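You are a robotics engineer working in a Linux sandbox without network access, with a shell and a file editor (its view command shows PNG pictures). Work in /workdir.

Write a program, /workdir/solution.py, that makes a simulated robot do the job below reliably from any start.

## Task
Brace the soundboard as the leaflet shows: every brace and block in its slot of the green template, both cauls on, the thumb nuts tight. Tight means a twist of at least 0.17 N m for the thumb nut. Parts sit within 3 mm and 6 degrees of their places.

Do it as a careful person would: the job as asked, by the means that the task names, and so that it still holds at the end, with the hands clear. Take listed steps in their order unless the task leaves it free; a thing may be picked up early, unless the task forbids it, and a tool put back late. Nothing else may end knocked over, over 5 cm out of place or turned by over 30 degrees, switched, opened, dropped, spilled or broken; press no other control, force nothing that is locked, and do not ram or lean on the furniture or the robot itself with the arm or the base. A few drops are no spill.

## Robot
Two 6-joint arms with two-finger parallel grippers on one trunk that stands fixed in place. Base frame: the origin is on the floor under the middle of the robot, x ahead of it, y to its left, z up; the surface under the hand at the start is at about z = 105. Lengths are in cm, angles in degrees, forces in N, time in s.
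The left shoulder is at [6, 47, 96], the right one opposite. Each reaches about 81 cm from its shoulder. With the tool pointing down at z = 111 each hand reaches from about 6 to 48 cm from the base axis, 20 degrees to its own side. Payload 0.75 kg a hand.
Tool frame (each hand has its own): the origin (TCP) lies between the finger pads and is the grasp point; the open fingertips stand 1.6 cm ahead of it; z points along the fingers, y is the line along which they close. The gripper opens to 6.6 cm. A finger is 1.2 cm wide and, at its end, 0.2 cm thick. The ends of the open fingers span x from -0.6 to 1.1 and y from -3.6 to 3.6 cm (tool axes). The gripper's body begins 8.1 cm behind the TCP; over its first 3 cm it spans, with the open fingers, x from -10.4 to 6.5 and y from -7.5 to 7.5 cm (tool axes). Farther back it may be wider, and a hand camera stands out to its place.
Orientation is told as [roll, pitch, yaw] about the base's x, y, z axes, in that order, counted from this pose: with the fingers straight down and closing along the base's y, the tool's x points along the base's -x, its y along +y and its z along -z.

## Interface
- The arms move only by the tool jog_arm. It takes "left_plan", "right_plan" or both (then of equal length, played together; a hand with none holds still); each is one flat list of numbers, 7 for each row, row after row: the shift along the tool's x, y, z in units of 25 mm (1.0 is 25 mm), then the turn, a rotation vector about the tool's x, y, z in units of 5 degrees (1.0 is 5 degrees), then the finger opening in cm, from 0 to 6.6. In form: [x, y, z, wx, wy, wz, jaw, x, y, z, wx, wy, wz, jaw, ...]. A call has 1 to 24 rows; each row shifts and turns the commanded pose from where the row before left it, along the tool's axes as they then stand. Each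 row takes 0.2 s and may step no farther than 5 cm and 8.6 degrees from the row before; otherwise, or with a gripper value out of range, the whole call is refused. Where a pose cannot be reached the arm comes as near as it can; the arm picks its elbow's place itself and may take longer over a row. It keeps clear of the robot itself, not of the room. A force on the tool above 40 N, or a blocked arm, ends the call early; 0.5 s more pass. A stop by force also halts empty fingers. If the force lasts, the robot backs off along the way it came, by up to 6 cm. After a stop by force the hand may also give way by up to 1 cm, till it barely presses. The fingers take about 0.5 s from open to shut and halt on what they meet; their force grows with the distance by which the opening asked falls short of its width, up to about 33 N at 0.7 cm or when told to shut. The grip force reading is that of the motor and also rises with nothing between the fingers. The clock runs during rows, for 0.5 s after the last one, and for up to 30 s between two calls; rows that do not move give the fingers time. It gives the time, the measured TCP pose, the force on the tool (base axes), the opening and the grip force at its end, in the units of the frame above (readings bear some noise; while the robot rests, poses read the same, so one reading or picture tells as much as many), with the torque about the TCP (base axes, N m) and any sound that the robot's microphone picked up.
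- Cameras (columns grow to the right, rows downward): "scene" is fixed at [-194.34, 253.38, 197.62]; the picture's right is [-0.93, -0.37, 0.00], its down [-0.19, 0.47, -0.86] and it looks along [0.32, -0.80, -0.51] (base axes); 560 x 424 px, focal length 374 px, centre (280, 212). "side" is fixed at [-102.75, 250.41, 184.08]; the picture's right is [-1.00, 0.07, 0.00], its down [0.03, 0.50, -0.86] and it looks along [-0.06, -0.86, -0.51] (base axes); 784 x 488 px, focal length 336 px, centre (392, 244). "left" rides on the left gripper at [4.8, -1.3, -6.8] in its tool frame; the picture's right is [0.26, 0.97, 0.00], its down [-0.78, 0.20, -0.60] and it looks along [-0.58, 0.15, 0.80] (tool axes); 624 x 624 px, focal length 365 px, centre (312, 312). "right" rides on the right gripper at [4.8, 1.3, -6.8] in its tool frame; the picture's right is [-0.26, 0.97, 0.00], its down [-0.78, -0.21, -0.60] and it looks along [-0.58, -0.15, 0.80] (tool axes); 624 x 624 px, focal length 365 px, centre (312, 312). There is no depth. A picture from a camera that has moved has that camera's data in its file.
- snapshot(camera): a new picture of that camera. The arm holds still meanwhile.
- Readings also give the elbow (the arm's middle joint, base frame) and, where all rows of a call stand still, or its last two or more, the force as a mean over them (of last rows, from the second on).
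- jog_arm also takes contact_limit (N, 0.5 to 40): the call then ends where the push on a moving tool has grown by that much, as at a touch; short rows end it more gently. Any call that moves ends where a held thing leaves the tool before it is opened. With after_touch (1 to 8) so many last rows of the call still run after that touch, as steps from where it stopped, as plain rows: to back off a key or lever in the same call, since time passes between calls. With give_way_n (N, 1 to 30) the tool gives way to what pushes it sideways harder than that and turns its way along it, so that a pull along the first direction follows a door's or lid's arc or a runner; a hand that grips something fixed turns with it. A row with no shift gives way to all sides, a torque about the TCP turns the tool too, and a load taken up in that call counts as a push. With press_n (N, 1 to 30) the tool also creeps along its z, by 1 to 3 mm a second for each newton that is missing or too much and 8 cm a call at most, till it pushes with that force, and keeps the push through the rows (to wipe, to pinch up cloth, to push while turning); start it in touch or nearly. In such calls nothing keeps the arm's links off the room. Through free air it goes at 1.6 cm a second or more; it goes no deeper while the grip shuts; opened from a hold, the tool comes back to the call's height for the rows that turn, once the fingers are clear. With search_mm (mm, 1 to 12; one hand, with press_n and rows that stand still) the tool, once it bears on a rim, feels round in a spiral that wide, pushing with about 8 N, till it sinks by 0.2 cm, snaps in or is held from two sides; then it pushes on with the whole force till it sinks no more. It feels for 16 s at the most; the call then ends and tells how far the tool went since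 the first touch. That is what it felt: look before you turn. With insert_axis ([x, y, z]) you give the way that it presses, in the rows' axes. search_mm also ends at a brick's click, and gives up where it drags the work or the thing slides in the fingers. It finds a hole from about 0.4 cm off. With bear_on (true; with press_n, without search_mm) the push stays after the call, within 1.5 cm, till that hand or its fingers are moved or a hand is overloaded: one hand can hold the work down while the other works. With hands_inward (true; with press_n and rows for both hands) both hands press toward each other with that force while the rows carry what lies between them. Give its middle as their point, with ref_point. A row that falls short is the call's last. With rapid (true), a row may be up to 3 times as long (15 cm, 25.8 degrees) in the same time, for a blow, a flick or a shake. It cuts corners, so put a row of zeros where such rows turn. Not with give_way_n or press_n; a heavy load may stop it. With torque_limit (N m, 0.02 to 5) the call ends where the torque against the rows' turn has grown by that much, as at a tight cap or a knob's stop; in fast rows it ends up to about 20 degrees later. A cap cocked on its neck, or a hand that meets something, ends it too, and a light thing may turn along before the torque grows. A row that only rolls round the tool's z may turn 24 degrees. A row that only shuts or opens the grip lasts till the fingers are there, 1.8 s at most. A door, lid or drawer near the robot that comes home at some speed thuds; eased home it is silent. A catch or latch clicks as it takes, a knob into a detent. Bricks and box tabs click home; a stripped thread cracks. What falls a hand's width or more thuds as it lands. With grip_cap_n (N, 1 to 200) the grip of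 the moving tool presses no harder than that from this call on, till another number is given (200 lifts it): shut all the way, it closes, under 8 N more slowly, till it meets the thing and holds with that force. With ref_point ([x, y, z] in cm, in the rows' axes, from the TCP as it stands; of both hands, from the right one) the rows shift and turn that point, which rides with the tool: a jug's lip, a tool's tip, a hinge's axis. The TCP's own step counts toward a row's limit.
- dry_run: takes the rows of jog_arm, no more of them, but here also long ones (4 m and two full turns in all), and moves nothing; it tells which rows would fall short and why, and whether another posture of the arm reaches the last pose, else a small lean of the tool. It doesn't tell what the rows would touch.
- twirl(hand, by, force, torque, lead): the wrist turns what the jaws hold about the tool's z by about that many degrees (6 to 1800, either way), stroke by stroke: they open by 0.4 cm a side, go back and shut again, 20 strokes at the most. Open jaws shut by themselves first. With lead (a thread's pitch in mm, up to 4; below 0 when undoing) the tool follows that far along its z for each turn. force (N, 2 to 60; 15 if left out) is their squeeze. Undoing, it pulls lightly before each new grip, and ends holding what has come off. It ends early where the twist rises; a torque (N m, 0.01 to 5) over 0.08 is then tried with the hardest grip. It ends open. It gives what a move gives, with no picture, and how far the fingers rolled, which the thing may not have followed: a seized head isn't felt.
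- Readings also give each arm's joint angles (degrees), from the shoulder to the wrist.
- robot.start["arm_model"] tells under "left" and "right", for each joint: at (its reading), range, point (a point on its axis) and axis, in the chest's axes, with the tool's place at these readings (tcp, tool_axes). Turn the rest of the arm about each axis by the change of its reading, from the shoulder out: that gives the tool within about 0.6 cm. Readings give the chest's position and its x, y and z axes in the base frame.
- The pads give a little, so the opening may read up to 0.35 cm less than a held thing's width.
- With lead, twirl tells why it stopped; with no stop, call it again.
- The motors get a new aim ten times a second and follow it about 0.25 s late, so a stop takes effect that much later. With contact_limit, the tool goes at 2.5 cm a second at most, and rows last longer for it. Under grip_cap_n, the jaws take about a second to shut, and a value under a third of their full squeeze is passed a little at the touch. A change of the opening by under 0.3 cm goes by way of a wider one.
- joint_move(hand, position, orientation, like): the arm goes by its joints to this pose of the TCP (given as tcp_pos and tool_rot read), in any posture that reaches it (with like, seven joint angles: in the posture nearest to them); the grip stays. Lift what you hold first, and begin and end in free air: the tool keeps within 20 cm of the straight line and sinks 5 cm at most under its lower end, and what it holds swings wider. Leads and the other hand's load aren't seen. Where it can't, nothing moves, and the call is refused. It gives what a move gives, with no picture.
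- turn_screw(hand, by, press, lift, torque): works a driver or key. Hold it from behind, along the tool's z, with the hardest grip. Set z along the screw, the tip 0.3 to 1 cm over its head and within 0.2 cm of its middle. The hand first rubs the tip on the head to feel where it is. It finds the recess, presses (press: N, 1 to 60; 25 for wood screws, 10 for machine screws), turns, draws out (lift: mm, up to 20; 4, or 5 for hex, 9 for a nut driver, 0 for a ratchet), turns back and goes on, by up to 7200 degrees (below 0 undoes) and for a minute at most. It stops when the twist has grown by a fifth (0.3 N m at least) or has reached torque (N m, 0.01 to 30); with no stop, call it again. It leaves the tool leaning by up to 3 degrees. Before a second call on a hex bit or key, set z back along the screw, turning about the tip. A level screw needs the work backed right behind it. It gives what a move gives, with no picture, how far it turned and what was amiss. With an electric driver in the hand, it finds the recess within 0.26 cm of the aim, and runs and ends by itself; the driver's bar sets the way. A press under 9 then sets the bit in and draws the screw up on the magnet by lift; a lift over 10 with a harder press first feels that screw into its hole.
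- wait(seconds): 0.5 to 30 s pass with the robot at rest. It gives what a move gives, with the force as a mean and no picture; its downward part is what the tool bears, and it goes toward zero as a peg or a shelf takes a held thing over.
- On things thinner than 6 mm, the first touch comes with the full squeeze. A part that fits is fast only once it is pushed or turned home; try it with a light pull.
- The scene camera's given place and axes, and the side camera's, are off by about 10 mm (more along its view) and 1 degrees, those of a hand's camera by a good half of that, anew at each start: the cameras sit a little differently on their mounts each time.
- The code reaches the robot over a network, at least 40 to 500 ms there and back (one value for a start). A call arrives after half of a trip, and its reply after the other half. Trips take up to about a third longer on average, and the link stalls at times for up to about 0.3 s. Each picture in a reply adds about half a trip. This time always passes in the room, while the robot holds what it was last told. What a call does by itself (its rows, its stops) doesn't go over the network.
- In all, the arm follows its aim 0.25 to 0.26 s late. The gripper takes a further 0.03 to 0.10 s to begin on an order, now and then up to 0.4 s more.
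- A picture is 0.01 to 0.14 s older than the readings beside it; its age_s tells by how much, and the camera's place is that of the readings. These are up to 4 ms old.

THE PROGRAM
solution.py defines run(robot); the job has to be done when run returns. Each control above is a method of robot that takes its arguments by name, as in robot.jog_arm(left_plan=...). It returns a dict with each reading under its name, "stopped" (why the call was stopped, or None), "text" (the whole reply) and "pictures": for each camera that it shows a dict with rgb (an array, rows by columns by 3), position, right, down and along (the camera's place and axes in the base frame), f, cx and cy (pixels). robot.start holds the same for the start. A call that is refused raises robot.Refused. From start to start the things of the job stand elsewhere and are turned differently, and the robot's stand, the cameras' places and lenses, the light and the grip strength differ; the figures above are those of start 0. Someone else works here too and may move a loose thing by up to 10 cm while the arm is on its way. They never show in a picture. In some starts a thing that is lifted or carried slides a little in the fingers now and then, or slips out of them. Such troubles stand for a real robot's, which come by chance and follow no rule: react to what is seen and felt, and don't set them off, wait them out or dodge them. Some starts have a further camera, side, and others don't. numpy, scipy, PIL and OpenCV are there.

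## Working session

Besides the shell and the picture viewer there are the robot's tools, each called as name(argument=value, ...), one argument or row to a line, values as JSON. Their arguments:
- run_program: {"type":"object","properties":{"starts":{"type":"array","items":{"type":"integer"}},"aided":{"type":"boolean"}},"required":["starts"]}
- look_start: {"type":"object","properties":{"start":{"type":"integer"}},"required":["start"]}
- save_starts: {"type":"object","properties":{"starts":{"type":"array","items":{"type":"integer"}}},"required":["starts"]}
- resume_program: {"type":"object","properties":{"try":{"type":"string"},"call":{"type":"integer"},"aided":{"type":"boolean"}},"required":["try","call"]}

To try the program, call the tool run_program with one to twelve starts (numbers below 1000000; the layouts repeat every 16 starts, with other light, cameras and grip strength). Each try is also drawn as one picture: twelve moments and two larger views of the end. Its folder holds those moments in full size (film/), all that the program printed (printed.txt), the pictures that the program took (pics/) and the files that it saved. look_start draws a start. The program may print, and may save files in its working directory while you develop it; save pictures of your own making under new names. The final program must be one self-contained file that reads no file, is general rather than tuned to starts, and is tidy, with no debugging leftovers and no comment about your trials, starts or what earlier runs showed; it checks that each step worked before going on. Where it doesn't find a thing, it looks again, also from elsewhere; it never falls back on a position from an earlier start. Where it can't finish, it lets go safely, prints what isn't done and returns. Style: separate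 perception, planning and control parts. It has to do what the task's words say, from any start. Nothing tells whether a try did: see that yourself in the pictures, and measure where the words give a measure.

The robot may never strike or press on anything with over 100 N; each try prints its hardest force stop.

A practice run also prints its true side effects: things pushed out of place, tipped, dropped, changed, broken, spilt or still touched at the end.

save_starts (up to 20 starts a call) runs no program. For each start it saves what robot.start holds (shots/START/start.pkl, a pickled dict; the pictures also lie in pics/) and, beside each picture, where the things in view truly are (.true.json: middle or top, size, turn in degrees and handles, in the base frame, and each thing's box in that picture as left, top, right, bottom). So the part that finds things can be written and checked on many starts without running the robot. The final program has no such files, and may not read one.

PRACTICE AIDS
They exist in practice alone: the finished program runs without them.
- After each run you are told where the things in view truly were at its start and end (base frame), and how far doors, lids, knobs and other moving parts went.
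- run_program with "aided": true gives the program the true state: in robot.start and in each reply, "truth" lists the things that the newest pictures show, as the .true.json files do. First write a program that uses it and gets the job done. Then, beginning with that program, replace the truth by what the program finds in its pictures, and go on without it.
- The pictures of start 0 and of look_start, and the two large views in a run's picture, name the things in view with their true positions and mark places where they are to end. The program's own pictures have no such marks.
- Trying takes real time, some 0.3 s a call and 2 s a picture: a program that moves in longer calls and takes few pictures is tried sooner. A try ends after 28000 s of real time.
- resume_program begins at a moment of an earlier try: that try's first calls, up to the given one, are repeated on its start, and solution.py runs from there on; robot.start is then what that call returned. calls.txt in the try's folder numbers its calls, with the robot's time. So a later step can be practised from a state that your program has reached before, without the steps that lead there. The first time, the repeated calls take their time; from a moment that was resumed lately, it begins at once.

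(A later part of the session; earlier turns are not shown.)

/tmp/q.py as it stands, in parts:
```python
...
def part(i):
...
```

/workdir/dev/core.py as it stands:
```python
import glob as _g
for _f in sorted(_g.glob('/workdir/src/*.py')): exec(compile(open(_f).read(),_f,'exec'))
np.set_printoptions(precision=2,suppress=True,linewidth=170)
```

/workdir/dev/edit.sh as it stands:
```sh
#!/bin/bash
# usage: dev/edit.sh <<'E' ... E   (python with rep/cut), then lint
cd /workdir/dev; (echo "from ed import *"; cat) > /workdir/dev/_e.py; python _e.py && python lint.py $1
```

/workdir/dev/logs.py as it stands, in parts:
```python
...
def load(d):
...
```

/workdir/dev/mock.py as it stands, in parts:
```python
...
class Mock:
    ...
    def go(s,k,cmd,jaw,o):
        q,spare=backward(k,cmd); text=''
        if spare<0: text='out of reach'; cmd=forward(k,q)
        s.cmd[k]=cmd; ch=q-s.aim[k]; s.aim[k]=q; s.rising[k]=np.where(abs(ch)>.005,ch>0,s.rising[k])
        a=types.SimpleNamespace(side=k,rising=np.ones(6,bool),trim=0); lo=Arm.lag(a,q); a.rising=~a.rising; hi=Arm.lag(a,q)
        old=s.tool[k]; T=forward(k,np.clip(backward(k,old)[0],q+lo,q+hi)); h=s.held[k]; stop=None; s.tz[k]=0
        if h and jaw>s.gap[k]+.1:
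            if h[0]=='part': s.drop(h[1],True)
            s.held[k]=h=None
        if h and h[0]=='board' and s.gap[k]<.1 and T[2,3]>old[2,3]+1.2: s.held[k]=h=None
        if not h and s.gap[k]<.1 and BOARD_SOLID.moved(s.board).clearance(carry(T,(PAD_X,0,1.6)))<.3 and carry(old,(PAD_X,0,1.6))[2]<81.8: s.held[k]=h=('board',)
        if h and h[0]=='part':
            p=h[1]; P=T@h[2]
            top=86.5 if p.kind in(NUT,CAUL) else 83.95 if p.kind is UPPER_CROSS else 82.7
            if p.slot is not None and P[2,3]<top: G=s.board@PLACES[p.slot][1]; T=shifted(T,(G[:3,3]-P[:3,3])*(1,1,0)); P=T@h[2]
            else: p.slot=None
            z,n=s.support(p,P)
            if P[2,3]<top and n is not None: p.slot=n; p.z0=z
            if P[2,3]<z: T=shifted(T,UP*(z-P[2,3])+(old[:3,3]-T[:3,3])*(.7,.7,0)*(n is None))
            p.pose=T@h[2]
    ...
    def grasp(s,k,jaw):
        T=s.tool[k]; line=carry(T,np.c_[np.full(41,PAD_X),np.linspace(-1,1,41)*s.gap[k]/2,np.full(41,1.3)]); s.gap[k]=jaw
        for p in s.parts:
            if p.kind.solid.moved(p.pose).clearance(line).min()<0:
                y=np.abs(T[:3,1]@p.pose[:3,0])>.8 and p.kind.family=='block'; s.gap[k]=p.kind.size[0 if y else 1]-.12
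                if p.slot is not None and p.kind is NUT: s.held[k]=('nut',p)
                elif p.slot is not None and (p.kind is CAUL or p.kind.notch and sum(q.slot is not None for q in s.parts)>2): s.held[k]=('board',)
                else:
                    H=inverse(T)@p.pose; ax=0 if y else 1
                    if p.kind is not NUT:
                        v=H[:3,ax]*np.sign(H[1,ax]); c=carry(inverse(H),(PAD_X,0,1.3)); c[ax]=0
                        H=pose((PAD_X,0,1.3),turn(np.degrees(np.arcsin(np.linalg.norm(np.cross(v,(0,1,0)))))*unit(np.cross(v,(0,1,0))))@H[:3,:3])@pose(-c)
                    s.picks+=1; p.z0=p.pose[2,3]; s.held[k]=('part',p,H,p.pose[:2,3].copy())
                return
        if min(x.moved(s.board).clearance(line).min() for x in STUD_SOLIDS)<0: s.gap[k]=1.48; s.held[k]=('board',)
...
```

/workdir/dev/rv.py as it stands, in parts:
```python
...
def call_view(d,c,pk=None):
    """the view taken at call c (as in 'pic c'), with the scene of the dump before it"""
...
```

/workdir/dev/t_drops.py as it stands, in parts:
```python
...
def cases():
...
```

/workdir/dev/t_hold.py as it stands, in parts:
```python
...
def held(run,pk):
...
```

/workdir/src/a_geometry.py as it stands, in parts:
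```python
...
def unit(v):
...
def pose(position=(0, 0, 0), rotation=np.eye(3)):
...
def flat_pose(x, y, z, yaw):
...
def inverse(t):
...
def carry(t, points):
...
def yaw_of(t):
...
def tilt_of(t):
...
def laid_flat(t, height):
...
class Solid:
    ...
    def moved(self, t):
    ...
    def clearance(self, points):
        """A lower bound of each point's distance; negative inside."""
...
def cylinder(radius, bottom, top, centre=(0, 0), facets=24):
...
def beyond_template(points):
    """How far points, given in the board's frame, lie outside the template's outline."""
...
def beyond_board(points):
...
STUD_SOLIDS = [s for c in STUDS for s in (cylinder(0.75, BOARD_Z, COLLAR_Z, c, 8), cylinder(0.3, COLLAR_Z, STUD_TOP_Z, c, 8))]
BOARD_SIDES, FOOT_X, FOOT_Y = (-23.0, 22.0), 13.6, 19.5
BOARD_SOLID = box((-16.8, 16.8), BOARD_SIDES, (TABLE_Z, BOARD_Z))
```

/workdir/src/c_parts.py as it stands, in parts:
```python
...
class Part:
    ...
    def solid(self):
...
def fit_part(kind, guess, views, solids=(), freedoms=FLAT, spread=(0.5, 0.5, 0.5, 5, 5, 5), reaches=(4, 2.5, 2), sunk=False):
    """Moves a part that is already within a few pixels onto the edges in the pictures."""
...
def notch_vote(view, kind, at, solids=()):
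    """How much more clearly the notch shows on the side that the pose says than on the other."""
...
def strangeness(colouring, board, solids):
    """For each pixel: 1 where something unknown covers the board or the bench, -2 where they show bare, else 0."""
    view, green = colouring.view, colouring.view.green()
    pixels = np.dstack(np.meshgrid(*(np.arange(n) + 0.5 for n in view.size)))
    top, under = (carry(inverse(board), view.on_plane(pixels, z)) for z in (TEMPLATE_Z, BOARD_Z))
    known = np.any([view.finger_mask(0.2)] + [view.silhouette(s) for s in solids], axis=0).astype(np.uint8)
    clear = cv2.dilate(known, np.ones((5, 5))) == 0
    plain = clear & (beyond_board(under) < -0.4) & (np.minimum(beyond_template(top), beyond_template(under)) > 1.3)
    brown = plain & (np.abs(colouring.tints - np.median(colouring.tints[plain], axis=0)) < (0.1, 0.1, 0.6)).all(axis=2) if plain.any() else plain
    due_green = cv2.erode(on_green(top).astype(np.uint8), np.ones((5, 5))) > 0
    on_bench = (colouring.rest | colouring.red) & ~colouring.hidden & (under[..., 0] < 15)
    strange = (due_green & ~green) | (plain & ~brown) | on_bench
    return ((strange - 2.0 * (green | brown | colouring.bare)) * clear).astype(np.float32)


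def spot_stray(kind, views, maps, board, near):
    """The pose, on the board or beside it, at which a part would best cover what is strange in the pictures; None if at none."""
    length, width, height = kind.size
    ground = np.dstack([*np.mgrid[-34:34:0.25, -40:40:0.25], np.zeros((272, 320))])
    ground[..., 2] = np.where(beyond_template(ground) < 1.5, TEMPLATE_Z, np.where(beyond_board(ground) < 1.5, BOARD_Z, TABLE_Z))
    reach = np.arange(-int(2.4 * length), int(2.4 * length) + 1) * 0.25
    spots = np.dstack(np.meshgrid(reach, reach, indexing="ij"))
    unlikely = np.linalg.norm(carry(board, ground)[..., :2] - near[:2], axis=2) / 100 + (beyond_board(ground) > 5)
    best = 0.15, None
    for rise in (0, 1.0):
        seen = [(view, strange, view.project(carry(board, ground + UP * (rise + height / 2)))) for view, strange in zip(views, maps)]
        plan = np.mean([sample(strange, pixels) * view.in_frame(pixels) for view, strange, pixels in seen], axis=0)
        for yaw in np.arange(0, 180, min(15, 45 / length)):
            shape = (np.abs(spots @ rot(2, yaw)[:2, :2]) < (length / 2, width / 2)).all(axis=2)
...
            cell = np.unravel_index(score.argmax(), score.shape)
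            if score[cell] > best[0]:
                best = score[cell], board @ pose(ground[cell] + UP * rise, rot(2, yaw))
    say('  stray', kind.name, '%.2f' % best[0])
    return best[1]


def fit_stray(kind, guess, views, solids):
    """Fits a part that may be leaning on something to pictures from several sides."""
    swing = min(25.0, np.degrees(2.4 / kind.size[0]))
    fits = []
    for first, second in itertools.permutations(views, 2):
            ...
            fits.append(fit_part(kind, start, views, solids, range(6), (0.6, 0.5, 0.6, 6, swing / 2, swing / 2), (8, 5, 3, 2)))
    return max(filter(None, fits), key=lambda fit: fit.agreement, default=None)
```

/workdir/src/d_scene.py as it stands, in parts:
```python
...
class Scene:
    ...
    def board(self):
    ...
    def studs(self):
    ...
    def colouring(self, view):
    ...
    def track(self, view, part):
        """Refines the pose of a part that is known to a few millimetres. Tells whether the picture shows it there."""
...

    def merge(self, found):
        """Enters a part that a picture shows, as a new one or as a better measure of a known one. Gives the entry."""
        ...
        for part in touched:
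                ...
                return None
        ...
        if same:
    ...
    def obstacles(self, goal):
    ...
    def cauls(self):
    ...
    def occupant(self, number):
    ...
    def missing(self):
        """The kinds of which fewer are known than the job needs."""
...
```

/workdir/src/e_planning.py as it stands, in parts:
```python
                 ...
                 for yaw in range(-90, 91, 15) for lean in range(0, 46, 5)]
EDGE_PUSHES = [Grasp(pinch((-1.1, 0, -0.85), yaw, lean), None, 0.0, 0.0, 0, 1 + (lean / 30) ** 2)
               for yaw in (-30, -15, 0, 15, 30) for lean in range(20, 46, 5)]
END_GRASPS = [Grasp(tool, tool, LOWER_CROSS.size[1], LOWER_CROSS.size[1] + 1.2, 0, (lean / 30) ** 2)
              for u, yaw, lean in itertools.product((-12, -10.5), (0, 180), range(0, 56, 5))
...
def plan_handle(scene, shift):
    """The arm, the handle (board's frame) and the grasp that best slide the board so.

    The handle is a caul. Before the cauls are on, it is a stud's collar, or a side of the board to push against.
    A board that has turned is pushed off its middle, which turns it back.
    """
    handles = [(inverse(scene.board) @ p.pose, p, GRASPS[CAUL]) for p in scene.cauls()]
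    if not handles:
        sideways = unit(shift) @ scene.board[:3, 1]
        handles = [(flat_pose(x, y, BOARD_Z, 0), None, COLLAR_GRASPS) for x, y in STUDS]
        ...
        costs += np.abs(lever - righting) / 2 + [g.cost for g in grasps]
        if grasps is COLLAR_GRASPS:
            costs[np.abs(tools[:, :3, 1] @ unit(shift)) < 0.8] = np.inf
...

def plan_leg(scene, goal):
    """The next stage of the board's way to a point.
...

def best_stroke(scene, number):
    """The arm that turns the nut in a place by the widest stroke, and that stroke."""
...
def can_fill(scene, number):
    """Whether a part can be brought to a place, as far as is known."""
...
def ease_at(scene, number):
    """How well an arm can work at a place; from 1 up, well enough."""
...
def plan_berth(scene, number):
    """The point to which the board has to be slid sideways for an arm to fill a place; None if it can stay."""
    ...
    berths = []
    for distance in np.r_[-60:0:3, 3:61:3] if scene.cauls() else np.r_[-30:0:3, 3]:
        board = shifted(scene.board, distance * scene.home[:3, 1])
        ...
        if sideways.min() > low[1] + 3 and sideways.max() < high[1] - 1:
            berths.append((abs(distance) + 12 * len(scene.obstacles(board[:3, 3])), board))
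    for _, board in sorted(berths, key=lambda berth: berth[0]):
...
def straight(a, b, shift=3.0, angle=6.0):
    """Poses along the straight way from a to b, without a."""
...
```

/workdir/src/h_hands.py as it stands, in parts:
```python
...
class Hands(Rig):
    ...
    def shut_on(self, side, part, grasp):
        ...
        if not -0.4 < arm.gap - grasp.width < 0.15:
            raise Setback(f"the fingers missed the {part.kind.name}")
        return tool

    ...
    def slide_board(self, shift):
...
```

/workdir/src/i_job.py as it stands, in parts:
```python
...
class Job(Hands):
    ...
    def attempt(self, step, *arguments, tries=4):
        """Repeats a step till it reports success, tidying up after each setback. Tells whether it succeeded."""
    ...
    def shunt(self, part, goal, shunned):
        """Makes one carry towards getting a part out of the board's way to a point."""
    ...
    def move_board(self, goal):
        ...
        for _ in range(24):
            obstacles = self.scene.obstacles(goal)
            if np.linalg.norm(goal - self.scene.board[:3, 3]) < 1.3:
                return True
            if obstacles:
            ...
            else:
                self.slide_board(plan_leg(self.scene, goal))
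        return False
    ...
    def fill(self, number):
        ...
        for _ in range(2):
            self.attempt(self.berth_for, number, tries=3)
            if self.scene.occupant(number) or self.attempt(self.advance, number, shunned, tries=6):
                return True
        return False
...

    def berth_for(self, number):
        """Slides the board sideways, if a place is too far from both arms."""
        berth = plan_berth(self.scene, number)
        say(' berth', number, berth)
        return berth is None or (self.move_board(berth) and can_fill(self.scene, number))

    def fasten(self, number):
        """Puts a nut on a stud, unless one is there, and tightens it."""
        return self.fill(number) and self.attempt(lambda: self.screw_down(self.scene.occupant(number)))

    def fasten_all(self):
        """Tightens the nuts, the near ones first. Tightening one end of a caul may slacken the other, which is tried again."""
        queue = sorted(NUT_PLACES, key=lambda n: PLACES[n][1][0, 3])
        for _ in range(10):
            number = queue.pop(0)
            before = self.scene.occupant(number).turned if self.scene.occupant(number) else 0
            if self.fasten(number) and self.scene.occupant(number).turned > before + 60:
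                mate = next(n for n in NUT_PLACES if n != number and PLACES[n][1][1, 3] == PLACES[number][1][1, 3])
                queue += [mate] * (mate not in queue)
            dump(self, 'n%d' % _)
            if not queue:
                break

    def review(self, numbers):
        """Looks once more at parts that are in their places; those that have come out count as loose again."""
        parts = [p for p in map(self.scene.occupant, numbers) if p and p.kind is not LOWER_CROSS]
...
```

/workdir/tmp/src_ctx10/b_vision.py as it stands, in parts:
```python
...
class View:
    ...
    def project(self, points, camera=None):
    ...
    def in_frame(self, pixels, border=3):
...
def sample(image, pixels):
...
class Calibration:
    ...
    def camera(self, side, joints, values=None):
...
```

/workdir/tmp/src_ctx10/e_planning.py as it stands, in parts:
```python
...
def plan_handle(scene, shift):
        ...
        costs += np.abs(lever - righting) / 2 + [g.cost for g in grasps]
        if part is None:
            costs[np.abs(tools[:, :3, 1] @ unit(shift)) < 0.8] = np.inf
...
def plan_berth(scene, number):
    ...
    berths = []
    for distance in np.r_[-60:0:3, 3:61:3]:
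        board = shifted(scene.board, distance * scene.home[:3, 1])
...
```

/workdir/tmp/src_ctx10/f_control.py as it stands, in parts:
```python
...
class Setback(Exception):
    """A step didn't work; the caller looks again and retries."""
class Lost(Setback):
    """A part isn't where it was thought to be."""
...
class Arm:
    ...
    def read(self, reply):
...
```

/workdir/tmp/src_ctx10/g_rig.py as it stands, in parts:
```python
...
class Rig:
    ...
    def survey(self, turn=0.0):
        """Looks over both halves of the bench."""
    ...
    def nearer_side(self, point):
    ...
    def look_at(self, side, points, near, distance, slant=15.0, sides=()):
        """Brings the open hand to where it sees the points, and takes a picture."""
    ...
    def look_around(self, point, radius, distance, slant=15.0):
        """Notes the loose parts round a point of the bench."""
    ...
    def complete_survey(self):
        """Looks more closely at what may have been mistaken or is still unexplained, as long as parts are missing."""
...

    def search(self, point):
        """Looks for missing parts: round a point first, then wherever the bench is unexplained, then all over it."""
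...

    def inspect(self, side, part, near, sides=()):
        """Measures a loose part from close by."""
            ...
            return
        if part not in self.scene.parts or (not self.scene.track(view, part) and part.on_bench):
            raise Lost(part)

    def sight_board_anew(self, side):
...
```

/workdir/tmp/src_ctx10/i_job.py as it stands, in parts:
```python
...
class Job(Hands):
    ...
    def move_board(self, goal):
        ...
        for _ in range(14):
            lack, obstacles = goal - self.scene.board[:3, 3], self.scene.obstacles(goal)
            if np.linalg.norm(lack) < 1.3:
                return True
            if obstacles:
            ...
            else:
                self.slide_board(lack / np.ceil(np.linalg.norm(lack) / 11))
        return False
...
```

View /workdir/tmp/drops.png

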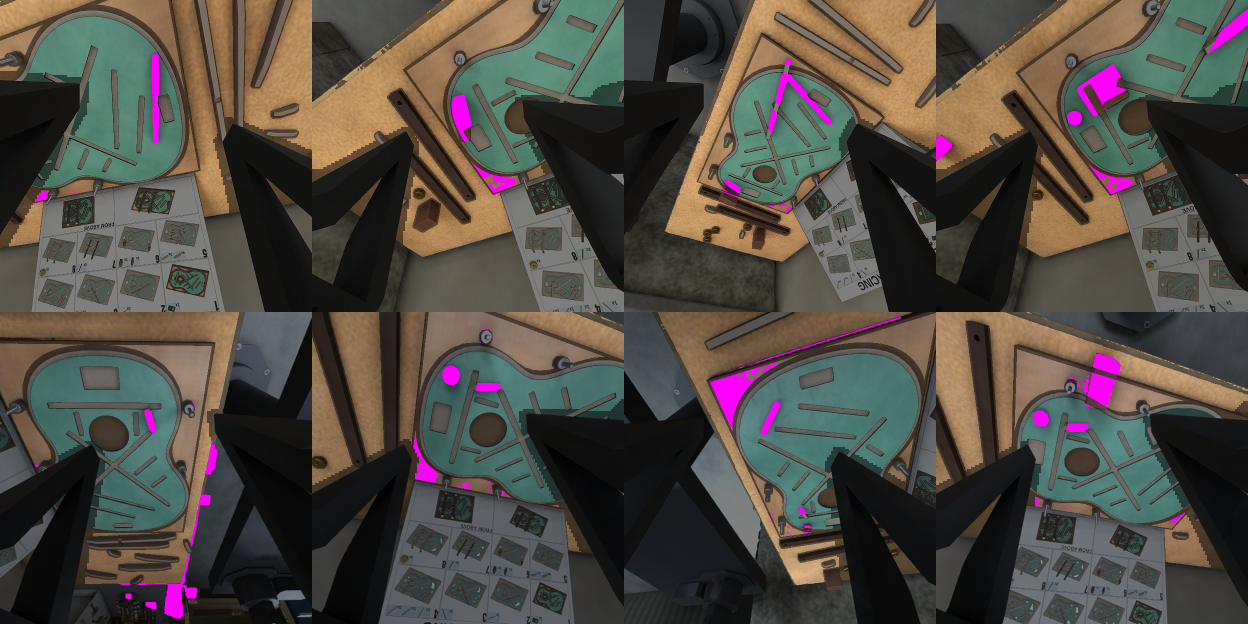

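```bash
cd /workdir && dev/edit.sh <<'E'
cut('c','def spot_stray(','def fit_stray(','''def stray_guesses(kind, views, maps, board, near):
    """The three poses, on the board or beside it, at which a part would best cover what is strange in the pictures."""
    length, width, height = kind.size
    ground = np.dstack([*np.mgrid[-34:34:0.25, -40:40:0.25], np.zeros((272, 320))])
    ground[..., 2] = np.where(beyond_template(ground) < 1.5, TEMPLATE_Z, np.where(beyond_board(ground) < 1.5, BOARD_Z, TABLE_Z))
    reach = np.arange(-int(2.4 * length), int(2.4 * length) + 1) * 0.25
    spots = np.dstack(np.meshgrid(reach, reach, indexing="ij"))
    unlikely = np.linalg.norm(carry(board, ground)[..., :2] - near[:2], axis=2) / 100 + (beyond_board(ground) > 5)
    scores, rises, yaws = np.zeros((3, *unlikely.shape))
    for rise in (0, 1.0):
        pixels = [view.project(carry(board, ground + UP * (rise + height / 2))) for view in views]
        plan = np.mean([sample(strange, p) * view.in_frame(p) for view, strange, p in zip(views, maps, pixels)], axis=0)
        for yaw in np.arange(0, 180, min(15, 45 / length)):
            shape = (np.abs(spots @ rot(2, yaw)[:2, :2]) < (length / 2, width / 2)).all(axis=2)
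            score = cv2.filter2D(plan, -1, shape / shape.sum()) - unlikely - 0.03 * rise
            better = score > scores
            scores[better], rises[better], yaws[better] = score[better], rise, yaw
    for _ in range(3):
        cell = np.unravel_index(scores.argmax(), scores.shape)
        say('  stray', kind.name, '%.2f' % scores[cell])
        if scores[cell] < 0.15:
            return
        yield board @ pose(ground[cell] + UP * rises[cell], rot(2, yaws[cell]))
        scores[np.linalg.norm(ground - ground[cell], axis=2) < 2 + length / 4] = 0


''')
rep('c','''    return max(filter(None, fits), key=lambda fit: fit.agreement, default=None)
''','''    return [fit for fit in fits if fit and tilt_of(fit.pose) < 30]
''')
rep('c','Fits a part that may be leaning on something to pictures from several sides.','Ways to fit a part, which may be leaning on something, to pictures from several sides.')
rep('d','''    def merge(self, found):''','''    def find_stray(self, kind, views, near):
        """Looks in the pictures for a part that has come to lie on the board. Gives the best fit, if there is any."""
        solids = self.solids() + self.studs()
        maps = [strangeness(self.colouring(view), self.board, solids) for view in views]
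        fits = [fit for guess in stray_guesses(kind, views, maps, self.board, near) for fit in fit_stray(kind, guess, views[-3:], solids)]
        return max(fits, key=lambda fit: fit.agreement - tilt_of(fit.pose) / 100, default=None)

    def merge(self, found):''')
E
cd dev; cat > t_stray.py <<'E'
from t_drops import *
import off,time
off.say=lambda *a:0
def show(tag,sc,kind,V,at):
    t0=time.time(); f=sc.find_stray(kind,V,at)
    print(tag,f and '%s y%.0f t%.0f a%.2f'%(f6(Part(kind,f.pose).centre),yaw_of(f.pose),tilt_of(f.pose),f.agreement),'%.0fs'%(time.time()-t0))
for st,name,kind,at,sc,V,t in cases():
    if beyond_board(carry(inverse(sc.board),at))>3: continue
    show((st,name,t and (t['centre'],t['yaw'],t['tilt'])),sc,kind,V[:2],at)
    if name=='d0':
        for k in (LONG_TONE_BAR,FINGER_BRACE,NUT,NECK_BLOCK,CAUL): show('   absent '+k.name,sc,k,V[:2],at)
d='/workdir/runs/037_start72'; N=open(d+'/notes.txt').read().split('\n'); P=[int(l.split()[1]) for l in N[117:130] if l.startswith('  pic')]
S=[call_view(d,c,'s2') for c in P[:2]]; sc=S[0][0]; print(P,[(t['centre'],t['yaw'],t['tilt']) for t in load(d)[P[1]][2].get('truth',[]) if 'cross' in t['name']])
show('72',sc,UPPER_CROSS,[s[1] for s in S],sc.board[:3,3])
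E
python t_stray.py; cd ..; tail -2 tmp/m1.txt | cut -c1-200; grep "slide\|berth.*\[\|SETB" tmp/mock1/notes.txt | cut -c1-90 | tail -24
```

```text
ok
(1006, 'd1', ([48.5, 18.8, 83.3], 165.0, 0)) 48.54 18.89 83.46 y165 t1 a1.00 1s
(1006, 'd3', ([43.3, -15.5, 85.9], -106.0, 0)) 43.55 -15.53 86.00 y164 t0 a0.91 2s
(1006, 'd5', ([42.3, 14.5, 83.5], 105.0, 0)) 42.40 14.52 83.52 y105 t2 a0.92 2s
(1006, 'd9', ([43.9, -16.3, 83.4], 83.0, 180)) 44.16 -16.27 82.94 y0 t3 a0.78 1s
(1007, 'd0', ([42.5, -14.5, 83.3], -75.0, 0)) 42.60 -14.31 83.55 y106 t2 a0.96 1s
   absent long tone bar 29.70 -7.41 79.51 y91 t6 a0.74 2s
   absent finger brace 29.98 -4.19 80.14 y91 t7 a0.82 1s
   absent thumb nut 29.64 -12.04 81.33 y-0 t5 a0.31 1s
   absent neck block 30.49 18.82 84.40 y84 t14 a0.35 1s
   absent caul None 1s
(1007, 'd2', ([42.2, -20.4, 83.4], -137.0, 0)) 42.41 -20.17 83.43 y11 t1 a0.93 1s
(1007, 'd4', ([41.3, 11.3, 83.3], 48.0, 0)) 41.41 11.58 83.44 y49 t2 a1.00 1s
(1007, 'd6', ([34.0, -12.6, 84.7], 90.0, 90)) 34.37 -12.08 84.49 y1 t6 a0.64 1s
(1007, 'd8', ([42.4, -14.5, 83.3], -74.0, 0)) 42.59 -14.24 83.39 y106 t1 a0.97 1s
(1007, 'd10', ([43.9, -10.0, 84.4], 72.0, 4)) 43.95 -9.76 84.60 y72 t4 a0.86 2s
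[142, 144, 147, 149] [([41.9, 7.4, 83.1], -45.0, 0), ([48.3, 0.3, 84.3], -175.0, 95)]
72 55.70 -0.90 82.96 y169 t1 a0.42 2s
end 571.1 9 0
mock 1 49s real clock 571 unplaced ['short brace', 'neck block', 'tail block', 'caul', 'caul', 'thumb nut', 'thumb nut', 'thumb nut', 'short brace', 'thumb nut'] nuts [0, 0, 0, 0] board [-5.5  1. ] []
 slide -5.60 0.00 0.00 left -13.80 -2.00 82.00 (u0 l20) yaw -0.0 t 81.7
 berth 9 [ 59.5  -15.45   0.  ]
SETBACK Setback("the caul can't be brought to its place") 556.2 
 berth 9 [ 59.49 -15.45   0.  ]
SETBACK Setback("the caul can't be brought to its place") 562.1 
 berth 9 [ 59.48 -15.44   0.  ]
SETBACK Setback("the caul can't be brought to its place") 563.6 
SETBACK Setback("the short brace can't be brought to its place") 565.1 
SETBACK Setback("the short brace can't be brought to its place") 566.6 
SETBACK Setback("the short brace can't be brought to its place") 568.1 
SETBACK Setback("the short brace can't be brought to its place") 569.6 
SETBACK Setback("the short brace can't be brought to its place") 571.1 
```

```bash
cd /workdir && dev/edit.sh <<'E'
cut('e','EDGE_PUSHES = [','END_GRASPS = [','')
cut('e','def plan_leg(','def best_stroke(','')
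rep('e','''    The handle is a caul. Before the cauls are on, it is a stud's collar, or a side of the board to push against.
''','''    The handle is a caul or, where none is on, a stud's collar.
''')
cut('e','''    if not handles:
        sideways''','    askew = ','''    handles = handles or [(flat_pose(x, y, BOARD_Z, 0), None, COLLAR_GRASPS) for x, y in STUDS]
''')
rep('e','        if grasps is COLLAR_GRASPS:','        if part is None:')
rep('e','np.r_[-60:0:3, 3:61:3] if scene.cauls() else np.r_[-30:0:3, 3]:','np.r_[-60:0:3, 3:61:3]:')
rep('e','''            berths.append((abs(distance) + 12 * len(scene.obstacles(board[:3, 3])), board))''',
'''            berths.append((abs(distance) + sum(8 + p.kind.size[0] for p in scene.obstacles(board[:3, 3])), board))''')
rep('a','''BOARD_SIDES, FOOT_X, FOOT_Y = (-23.0, 22.0), 13.6, 19.5
BOARD_SOLID = box((-16.8, 16.8), BOARD_SIDES, (TABLE_Z, BOARD_Z))''','''FOOT_X, FOOT_Y = 13.6, 19.5
BOARD_SOLID = box((-16.8, 16.8), (-23.0, 22.0), (TABLE_Z, BOARD_Z))''')
rep('i','''            obstacles = self.scene.obstacles(goal)
            if np.linalg.norm(goal - self.scene.board[:3, 3]) < 1.3:
''','''            lack, obstacles = goal - self.scene.board[:3, 3], self.scene.obstacles(goal)
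            if np.linalg.norm(lack) < 1.3:
''')
rep('i','self.slide_board(plan_leg(self.scene, goal))','self.slide_board(lack / np.ceil(np.linalg.norm(lack) / 11))')
cut('i','    def berth_for(','    def fasten(','''    def berth_for(self, number):
        """Slides the board sideways, if a place is too far from both arms.

        Only a caul takes the board far and keeps it straight. Before the cauls' turn, one is borrowed as a handle.
        """
        scene = self.scene
        self.return_handle(number)
        berth = plan_berth(scene, number)
        say(' berth', number, berth)
        if berth is None:
            return True
        if not scene.cauls() and np.linalg.norm(berth - scene.board[:3, 3]) > 4:
            seat = max(CAUL_PLACES, key=lambda n: ease_at(scene, n))
            if not self.attempt(self.advance, seat, [], tries=6):
                return False
        self.attempt(self.move_board, berth)
        self.return_handle(number)
        return can_fill(scene, number)

    def return_handle(self, number):
        """Takes the cauls off the board where a slot is yet to be filled."""
        for caul in self.scene.cauls() * (number in SLOT_PLACES):
            self.shunt(caul, self.scene.board[:3, 3], [])

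''')
rep('i','''            self.attempt(self.berth_for, number, tries=3)
            if self.scene.occupant(number) or self.attempt(self.advance, number, shunned, tries=6):
''','''            self.attempt(self.berth_for, number, tries=3)
            if self.scene.occupant(number) or self.attempt(self.advance, number, shunned, tries=6):
''')
rep('c','''& ~colouring.hidden & (under[..., 0] < 15)''','''& ~colouring.hidden & (np.abs(under[..., 0]) < 15)''')
rep('c','(beyond_board(ground) > 5)','(beyond_board(ground) > 3)')
cut('g','    def search(self, point):','    def inspect(','''    def search_board(self, kind, point):
        """Looks for a part that has come to lie on the board, near a point. Gives its pose, if it is found."""
        scene, views = self.scene, []
        inward = np.clip(carry(inverse(scene.board), point), (-10, -16, TEMPLATE_Z), (10, 16, TEMPLATE_Z))
        ring, sides = carry(scene.board, inward + cylinder(12, 0, 1, facets=8).corners[::2]), ()
        for distance, slant in ((34, 10), (26, 35), (22, 35), (22, 25)):
            views.append(self.look_at(self.nearer_side(ring.mean(axis=0)), ring, None, max(distance, kind.size[0]), slant, sides))
            sight = unit((views[-1].camera[:3, 3] - ring.mean(axis=0)) * (1, 1, 0))
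            sides = [np.cross(UP, sight), np.cross(sight, UP)]
            fit = scene.find_stray(kind, views, point) if len(views) > 1 else None
            say('  strayfit', fit and (f6(fit.pose[:3, 3]), '%.0f %.0f %.2f' % (yaw_of(fit.pose), tilt_of(fit.pose), fit.agreement)))
            if fit and fit.agreement > (0.85 if len(views) == 2 else 0.7):
                return fit.pose
            if fit and fit.agreement > 0.5:
                ring = carry(fit.pose, kind.solid.corners)
            elif len(views) > 2:
                break
        return None

    def search(self, point):
        """Looks for missing parts: round a point first, then wherever the bench is unexplained, then all over."""
        def on_bench():
            for radius, distance, slant in ((13, 32, 10), (16, 42, 30)):
                if scene.missing():
                    self.look_around(point, radius, distance, slant)

        def on_board(near):
            for kind in scene.missing():
                found = self.search_board(kind, near)
                scene.parts += [Part(kind, found)] if found is not None else []

        scene, scene.glimpses = self.scene, []
        distance = beyond_board(carry(inverse(scene.board), point))
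        if distance > -3:
            on_bench()
        if distance < 10:
            on_board(point)
        self.complete_survey()
        if scene.missing():
            scene.bare[:] = 0
            self.survey(15.0)
            self.complete_survey()
        for y in (-11, 11):
            on_board(carry(scene.board, (0, y, TEMPLATE_Z)))

''')
rep('g','''        if part not in self.scene.parts or (not self.scene.track(view, part) and part.on_bench):
            raise Lost(part)
''','''        if part in self.scene.parts and self.scene.track(view, part):
            return
        if part.on_bench:
            raise Lost(part)
        self.scene.parts.remove(part)
        found = self.search_board(part.kind, part.centre)
        self.scene.parts.append(part)
        if found is not None:
            part.pose = found @ HALF_TURN if found[:3, 0] @ part.pose[:3, 0] < 0 else found
''')
rep('h','''            raise Setback(f"the fingers missed the {part.kind.name}")
        return tool''','''            raise Setback(f"the fingers missed the {part.kind.name}") if part.placed else Lost(part)
        return tool''')
E
(timeout 900 python dev/mock.py 1 > tmp/m1.txt 2>&1 &); timeout 500 python dev/mock.py 0 slip3 slip9 slip15 2>&1 | tail -2 | cut -c1-250; grep -A7 "SETB" tmp/mock0/notes.txt | grep -v "board \|pic\|DUMP" | cut -c1-120 | head -20
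```

```text
ok
end 2221.3 19 4
mock 0 100s real clock 2221 unplaced [] nuts [2202, 2202, 2202, 2202] board [-2.9  0.2] []
SETBACK Setback('the held thing left the tool') 194.9 
--
SETBACK Setback("the upper cross brace didn't go into its place") 428.2 
  hold [0.00 0.00 0.00 -0.01 -0.04 -0.00 | 0.97] [0.06 0.00 -0.00 0.04 -0.00 -0.02 | 0.95]
   work7 0.33 0.10 -0.01 -0.08 -1.49 -0.55 [0 0 0] T 82.7/1
   relaxed -0.02 -0.01 0.01
   opened -0.02 -0.01 0.01
--
SETBACK Setback("the upper cross brace didn't go into its place") 635.5 
  hold [0.01 0.00 0.00 -0.01 -0.00 -0.01 | 0.97] [0.06 0.00 0.00 0.05 0.08 -0.01 | 0.97]
   work7 0.30 0.09 -0.00 0.08 -1.31 -0.34 [0 0 0] T 82.7/1
   relaxed -0.01 0.01 -0.00
   opened -0.01 0.01 -0.00
--
SETBACK Setback('the held thing left the tool') 677.8 
--
SETBACK Setback('the held thing left the tool') 877.4 
 carry shoulder bar 67.02 44.18 80.80 l(u1 l35) t 883.1
```

```bash
cd /workdir && awk '/SETBACK/{c++} c==1' tmp/mock0/notes.txt | grep -v "board \|pic\|DUMP\|hover" | cut -c1-110 | head -24; tail -2 tmp/m1.txt | cut -c1-200; grep "slide\|berth.*\[\|SETB\|carry caul" tmp/mock1/notes.txt | cut -c1-90 | tail -24
```

```text
SETBACK Setback('the held thing left the tool') 194.9 
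  strayfit None
  stray upper cross brace 0.61
  stray upper cross brace 0.00
  strayfit ('47.81 32.32 80.06', '165 5 0.97')
  track ('-0.02 -0.02 -0.01', '0.03 0.01 0.07', '0.91')
  track ('0.01 0.05 0.04', '0.03 0.01 0.06', '0.66')
  track ('0.01 -0.00 0.00', '0.03 0.01 0.06', '0.66')
  track ('-0.00 -0.00 0.00', '0.03 0.01 0.06', '0.67')
  votes 0.00
 carry upper cross brace 47.79 32.22 80.85 l(u4 l10)>r(u4 l20) t 218.8
  track ('0.05 -0.05 -0.00', '0.08 0.00 0.04', '0.93')
  gap 0.78 after -0.00 0.00 -0.00
  hold [-0.01 0.02 0.07 -0.07 -0.10 0.06 | 0.90] [0.01 0.04 0.24 -0.18 1.08 -0.14 | 0.93]
   work7 0.27 -0.10 0.13 -0.25 -1.22 0.20 [0 0 0] T 82.7/1
   relaxed -0.00 0.00 0.01
   opened -0.00 0.00 0.01
  track ('-0.00 -0.01 -0.16', '0.03 0.01 0.05', '0.96')
  track ('0.00 -0.00 -0.01', '0.03 0.01 0.05', '0.93')
  track ('-0.00 0.00 -0.01', '0.03 0.01 0.05', '0.93')
  track ('-0.00 -0.01 0.03', '0.03 0.01 0.05', '0.94')
  votes 0.00
 carry upper cross brace 42.34 -2.84 83.50 r(u4 l20) t 251.4
  track ('-0.04 0.02 0.06', '0.08 0.00 0.04', '0.92')
end 630.1 9 0
mock 1 49s real clock 630 unplaced ['short brace', 'neck block', 'tail block', 'caul', 'thumb nut', 'thumb nut', 'thumb nut', 'short brace', 'thumb nut'] nuts [0, 0, 0, 0] board [ -8.5 -13.1] []
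 slide -5.60 0.00 0.00 left -13.80 -2.00 82.00 (u0 l20) yaw -0.0 t 81.7
 berth 9 [59.51 38.55  0.  ]
 carry caul 63.98 -24.65 80.70 r(u-3 l30) t 562.5
SETBACK Setback('no handle of the board is in reach') 598.6 
SETBACK Setback('no handle of the board is in reach') 600.9 
SETBACK Setback('no handle of the board is in reach') 602.4 
SETBACK Setback('no handle of the board is in reach') 603.9 
 carry caul 59.48 -5.68 84.62 r(u0 l45) t 608.9
SETBACK Setback('blocked') 618.3 
SETBACK Setback('blocked') 621.9 
SETBACK Setback('blocked') 625.5 
SETBACK Setback('blocked') 630.1 
```

```bash
cd /workdir && dev/edit.sh <<'E'
rep('e','''def plan_handle(scene, shift):
    """The arm, the handle (board's frame) and the grasp that best slide the board so.
''','''def plan_slide(scene, way):
    """The arm, the handle (board's frame), the grasp and the shift for the first stage of a way that the board is to slide.
''')
rep('e','''    righting = -askew * (FOOT_X ** 2 + FOOT_Y ** 2) / max(np.linalg.norm(shift), 8)
    options = []
    for (handle, part, grasps), side in itertools.product(handles, SIDES):
        relief, tools = scene.relief(part), scene.board @ handle @ np.array([g.tool for g in grasps])
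''','''    stage, options = way / np.ceil(np.linalg.norm(way) / 11), []
    shifts = [stage] + [length * unit(way) for length in (8, 6, 4.5, 3) if length < np.linalg.norm(stage) - 1]
    reliefs = {part: scene.relief(part) for _, part, _ in handles}
    for (handle, part, grasps), side, shift in itertools.product(handles, SIDES, shifts):
        relief, tools = reliefs[part], scene.board @ handle @ np.array([g.tool for g in grasps])
        righting = -askew * (FOOT_X ** 2 + FOOT_Y ** 2) / max(np.linalg.norm(shift), 8)
''')
rep('e','''        costs += np.abs(lever - righting) / 2 + [g.cost for g in grasps]
''','''        costs += np.abs(lever - righting) / 2 + [g.cost for g in grasps] + 10 * np.linalg.norm(stage - shift) / np.linalg.norm(stage)
''')
rep('e','options += [(costs[n], side, handle, grasps[n]) for','options += [(costs[n], side, handle, grasps[n], shift) for')
rep('h','''    def slide_board(self, shift):
        """Slides the board over the bench by so much."""
        plan = plan_handle(self.scene, shift)''','''    def slide_board(self, way):
        """Slides the board over the bench, by so much or a part of it."""
        plan = plan_slide(self.scene, way)''')
rep('h','side, handle, grasp = plan','side, handle, grasp, shift = plan')
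rep('i','self.slide_board(lack / np.ceil(np.linalg.norm(lack) / 11))','self.slide_board(lack)')
rep('g','''        if part in self.scene.parts and self.scene.track(view, part):
            return
''','''        if part in self.scene.parts and self.scene.track(view, part):
            if part.kind.notch:
                part.notch_votes += notch_vote(view, part.kind, part.pose, self.scene.solids(part))
            return
''')
rep('d','''        return max(fits, key=lambda fit: fit.agreement - tilt_of(fit.pose) / 100, default=None)
''','''        best = max(fits, key=lambda fit: fit.agreement - tilt_of(fit.pose) / 100, default=None)
        for level in (TABLE_Z, BOARD_Z, TEMPLATE_Z) if best else ():
            if np.abs(carry(best.pose, kind.solid.corners * (1, 1, 0))[:, 2] - level).max() < 0.3:
                return fit_part(kind, laid_flat(best.pose, level), views[-3:], solids) or best
        return best
''')
E
python - <<'E'
s=open('/workdir/dev/mock.py').read()
s=s.replace("""        if h and h[0]=='board' and s.gap[k]<.1 and T[2,3]>old[2,3]+1.2: s.held[k]=h=None
        if not h and s.gap[k]<.1 and BOARD_SOLID.moved(s.board).clearance(carry(T,(PAD_X,0,1.6)))<.3 and carry(old,(PAD_X,0,1.6))[2]<81.8: s.held[k]=h=('board',)
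""","""        if h and h[0]=='board' and len(h)>1 and T[2,3]>old[2,3]+.5 and np.linalg.norm((T-old)[:2,3])<.3: s.held[k]=h=('part',h[1],inverse(old)@h[1].pose,h[1].pose[:2,3].copy())
""").replace("sum(q.slot is not None for q in s.parts)>2): s.held[k]=('board',)","sum(q.slot is not None for q in s.parts)>2): s.held[k]=('board',p)")
open('/workdir/dev/mock.py','w').write(s)
E
(timeout 500 python dev/mock.py 0 slip3 slip9 slip15 > tmp/m0.txt 2>&1 &); timeout 550 python dev/mock.py 1 2>&1 | tail -2 | cut -c1-200; grep "slide\|berth.*\[\|SETB\|carry caul" tmp/mock1/notes.txt | cut -c1-90 | tail -30; tail -1 tmp/m0.txt | cut -c1-200; grep "SETB\|votes" tmp/mock0/notes.txt | cut -c1-80
```

```text
ok
end 2753.1 19 4
mock 1 163s real clock 2753 unplaced [] nuts [2202, 2201, 2200, 2202] board [-2.1 -0.6] []
 slide 0.90 7.36 0.00 left 0.00 -14.20 83.92 (u-2 l40) yaw 0.0 t 682.6
 slide 1.60 10.54 0.00 left 0.00 -14.20 83.92 (u-1 l35) yaw 0.0 t 708.4
 slide 1.97 9.56 0.00 left 0.00 -14.20 83.92 (u-3 l25) yaw 0.0 t 733.4
 slide 2.34 8.53 0.00 left 0.00 -14.20 83.92 (u-3 l20) yaw 0.0 t 758.6
 slide 2.59 6.69 0.00 left 0.00 -14.20 83.92 (u-4 l15) yaw 0.0 t 783.2
 slide 3.85 9.42 0.00 left 0.00 -14.20 83.92 (u-4 l15) yaw -0.0 t 814.0
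 slide 2.47 5.45 0.00 left 0.00 -14.20 83.92 (u-4 l15) yaw -0.1 t 844.6
 slide 1.56 1.72 0.00 left 0.00 -14.20 83.92 (u-3 l15) yaw -0.1 t 878.8
 slide 1.26 -1.35 0.00 left 0.00 -14.20 83.92 (u2 l15) yaw -0.0 t 908.8
 carry caul 59.32 24.93 84.62 l(u-2 l25) t 929.3
SETBACK Lost("the tail block isn't where it was") 1149.9 
 carry caul 61.68 13.01 80.70 l(u-2 l25) t 1250.6
 carry caul 65.53 -19.30 80.70 r(u2 l20)>l(u3 l35) t 1288.4
 carry caul 49.51 -11.05 80.70 l(u3 l35) t 1313.1
 berth 18 [ 59.45 -14.74   0.  ]
 slide -0.00 -10.80 0.00 left 0.00 -2.00 83.92 (u0 l15) yaw -0.0 t 1957.9
 slide 0.21 -10.69 0.00 left 0.00 -2.00 83.92 (u0 l20) yaw -0.1 t 1990.4
 slide 0.66 -10.54 0.00 left 0.00 -2.00 83.92 (u0 l45) yaw -0.1 t 2025.4
 slide 1.18 -10.79 0.00 right 0.00 -14.20 83.92 (u3 l35) yaw -0.0 t 2056.7
 slide 1.55 -9.76 0.00 right 0.00 -14.20 83.92 (u3 l35) yaw -0.1 t 2083.0
 slide 1.87 -8.77 0.00 right 0.00 -14.20 83.92 (u4 l10) yaw -0.1 t 2108.2
 slide 2.82 -7.58 0.00 right 0.00 -2.00 83.92 (u0 l30) yaw -0.1 t 2147.8
 slide 3.28 -6.19 0.00 right 0.00 -2.00 83.92 (u2 l30) yaw -0.1 t 2173.0
 slide 3.67 -5.05 0.00 right 0.00 -2.00 83.92 (u2 l25) yaw -0.1 t 2197.4
 slide 3.75 -3.83 0.00 right 0.00 -2.00 83.92 (u2 l25) yaw -0.1 t 2225.0
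 slide 3.11 -2.75 0.00 right 0.00 -2.00 83.92 (u2 l25) yaw -0.1 t 2252.4
 slide 1.93 -1.50 0.00 right 0.00 -2.00 83.92 (u2 l25) yaw -0.0 t 2284.3
 slide 1.37 7.26 0.00 right 0.00 -14.20 83.92 (u4 l10) yaw -0.0 t 2659.2
 slide 2.23 6.31 0.00 right -0.00 -14.20 83.92 (u4 l20) yaw -0.0 t 2692.2
 slide 4.00 6.18 0.00 right -0.00 -14.20 83.92 (u6 l35) yaw -0.0 t 2722.8
mock 0 148s real clock 1054 unplaced ['neck block', 'tail block', 'caul', 'caul', 'thumb nut', 'thumb nut', 'thumb nut', 'thumb nut', 'short brace'] nuts [0, 0, 0, 0] board [-6.  -0.1] []
  votes -2.00
  votes -1.00
SETBACK Setback('the held thing left the tool') 194.9 
  votes -1.00
  votes 1.00
SETBACK Setback('the held thing left the tool') 386.2 
SETBACK Setback('the held thing left the tool') 599.3 
SETBACK Setback('no short brace is to be seen') 774.8 
SETBACK Setback('no short brace is to be seen') 851.5 
SETBACK Setback('no short brace is to be seen') 918.9 
SETBACK Setback('no short brace is to be seen') 986.5 
SETBACK Setback('no short brace is to be seen') 1054.1 
```

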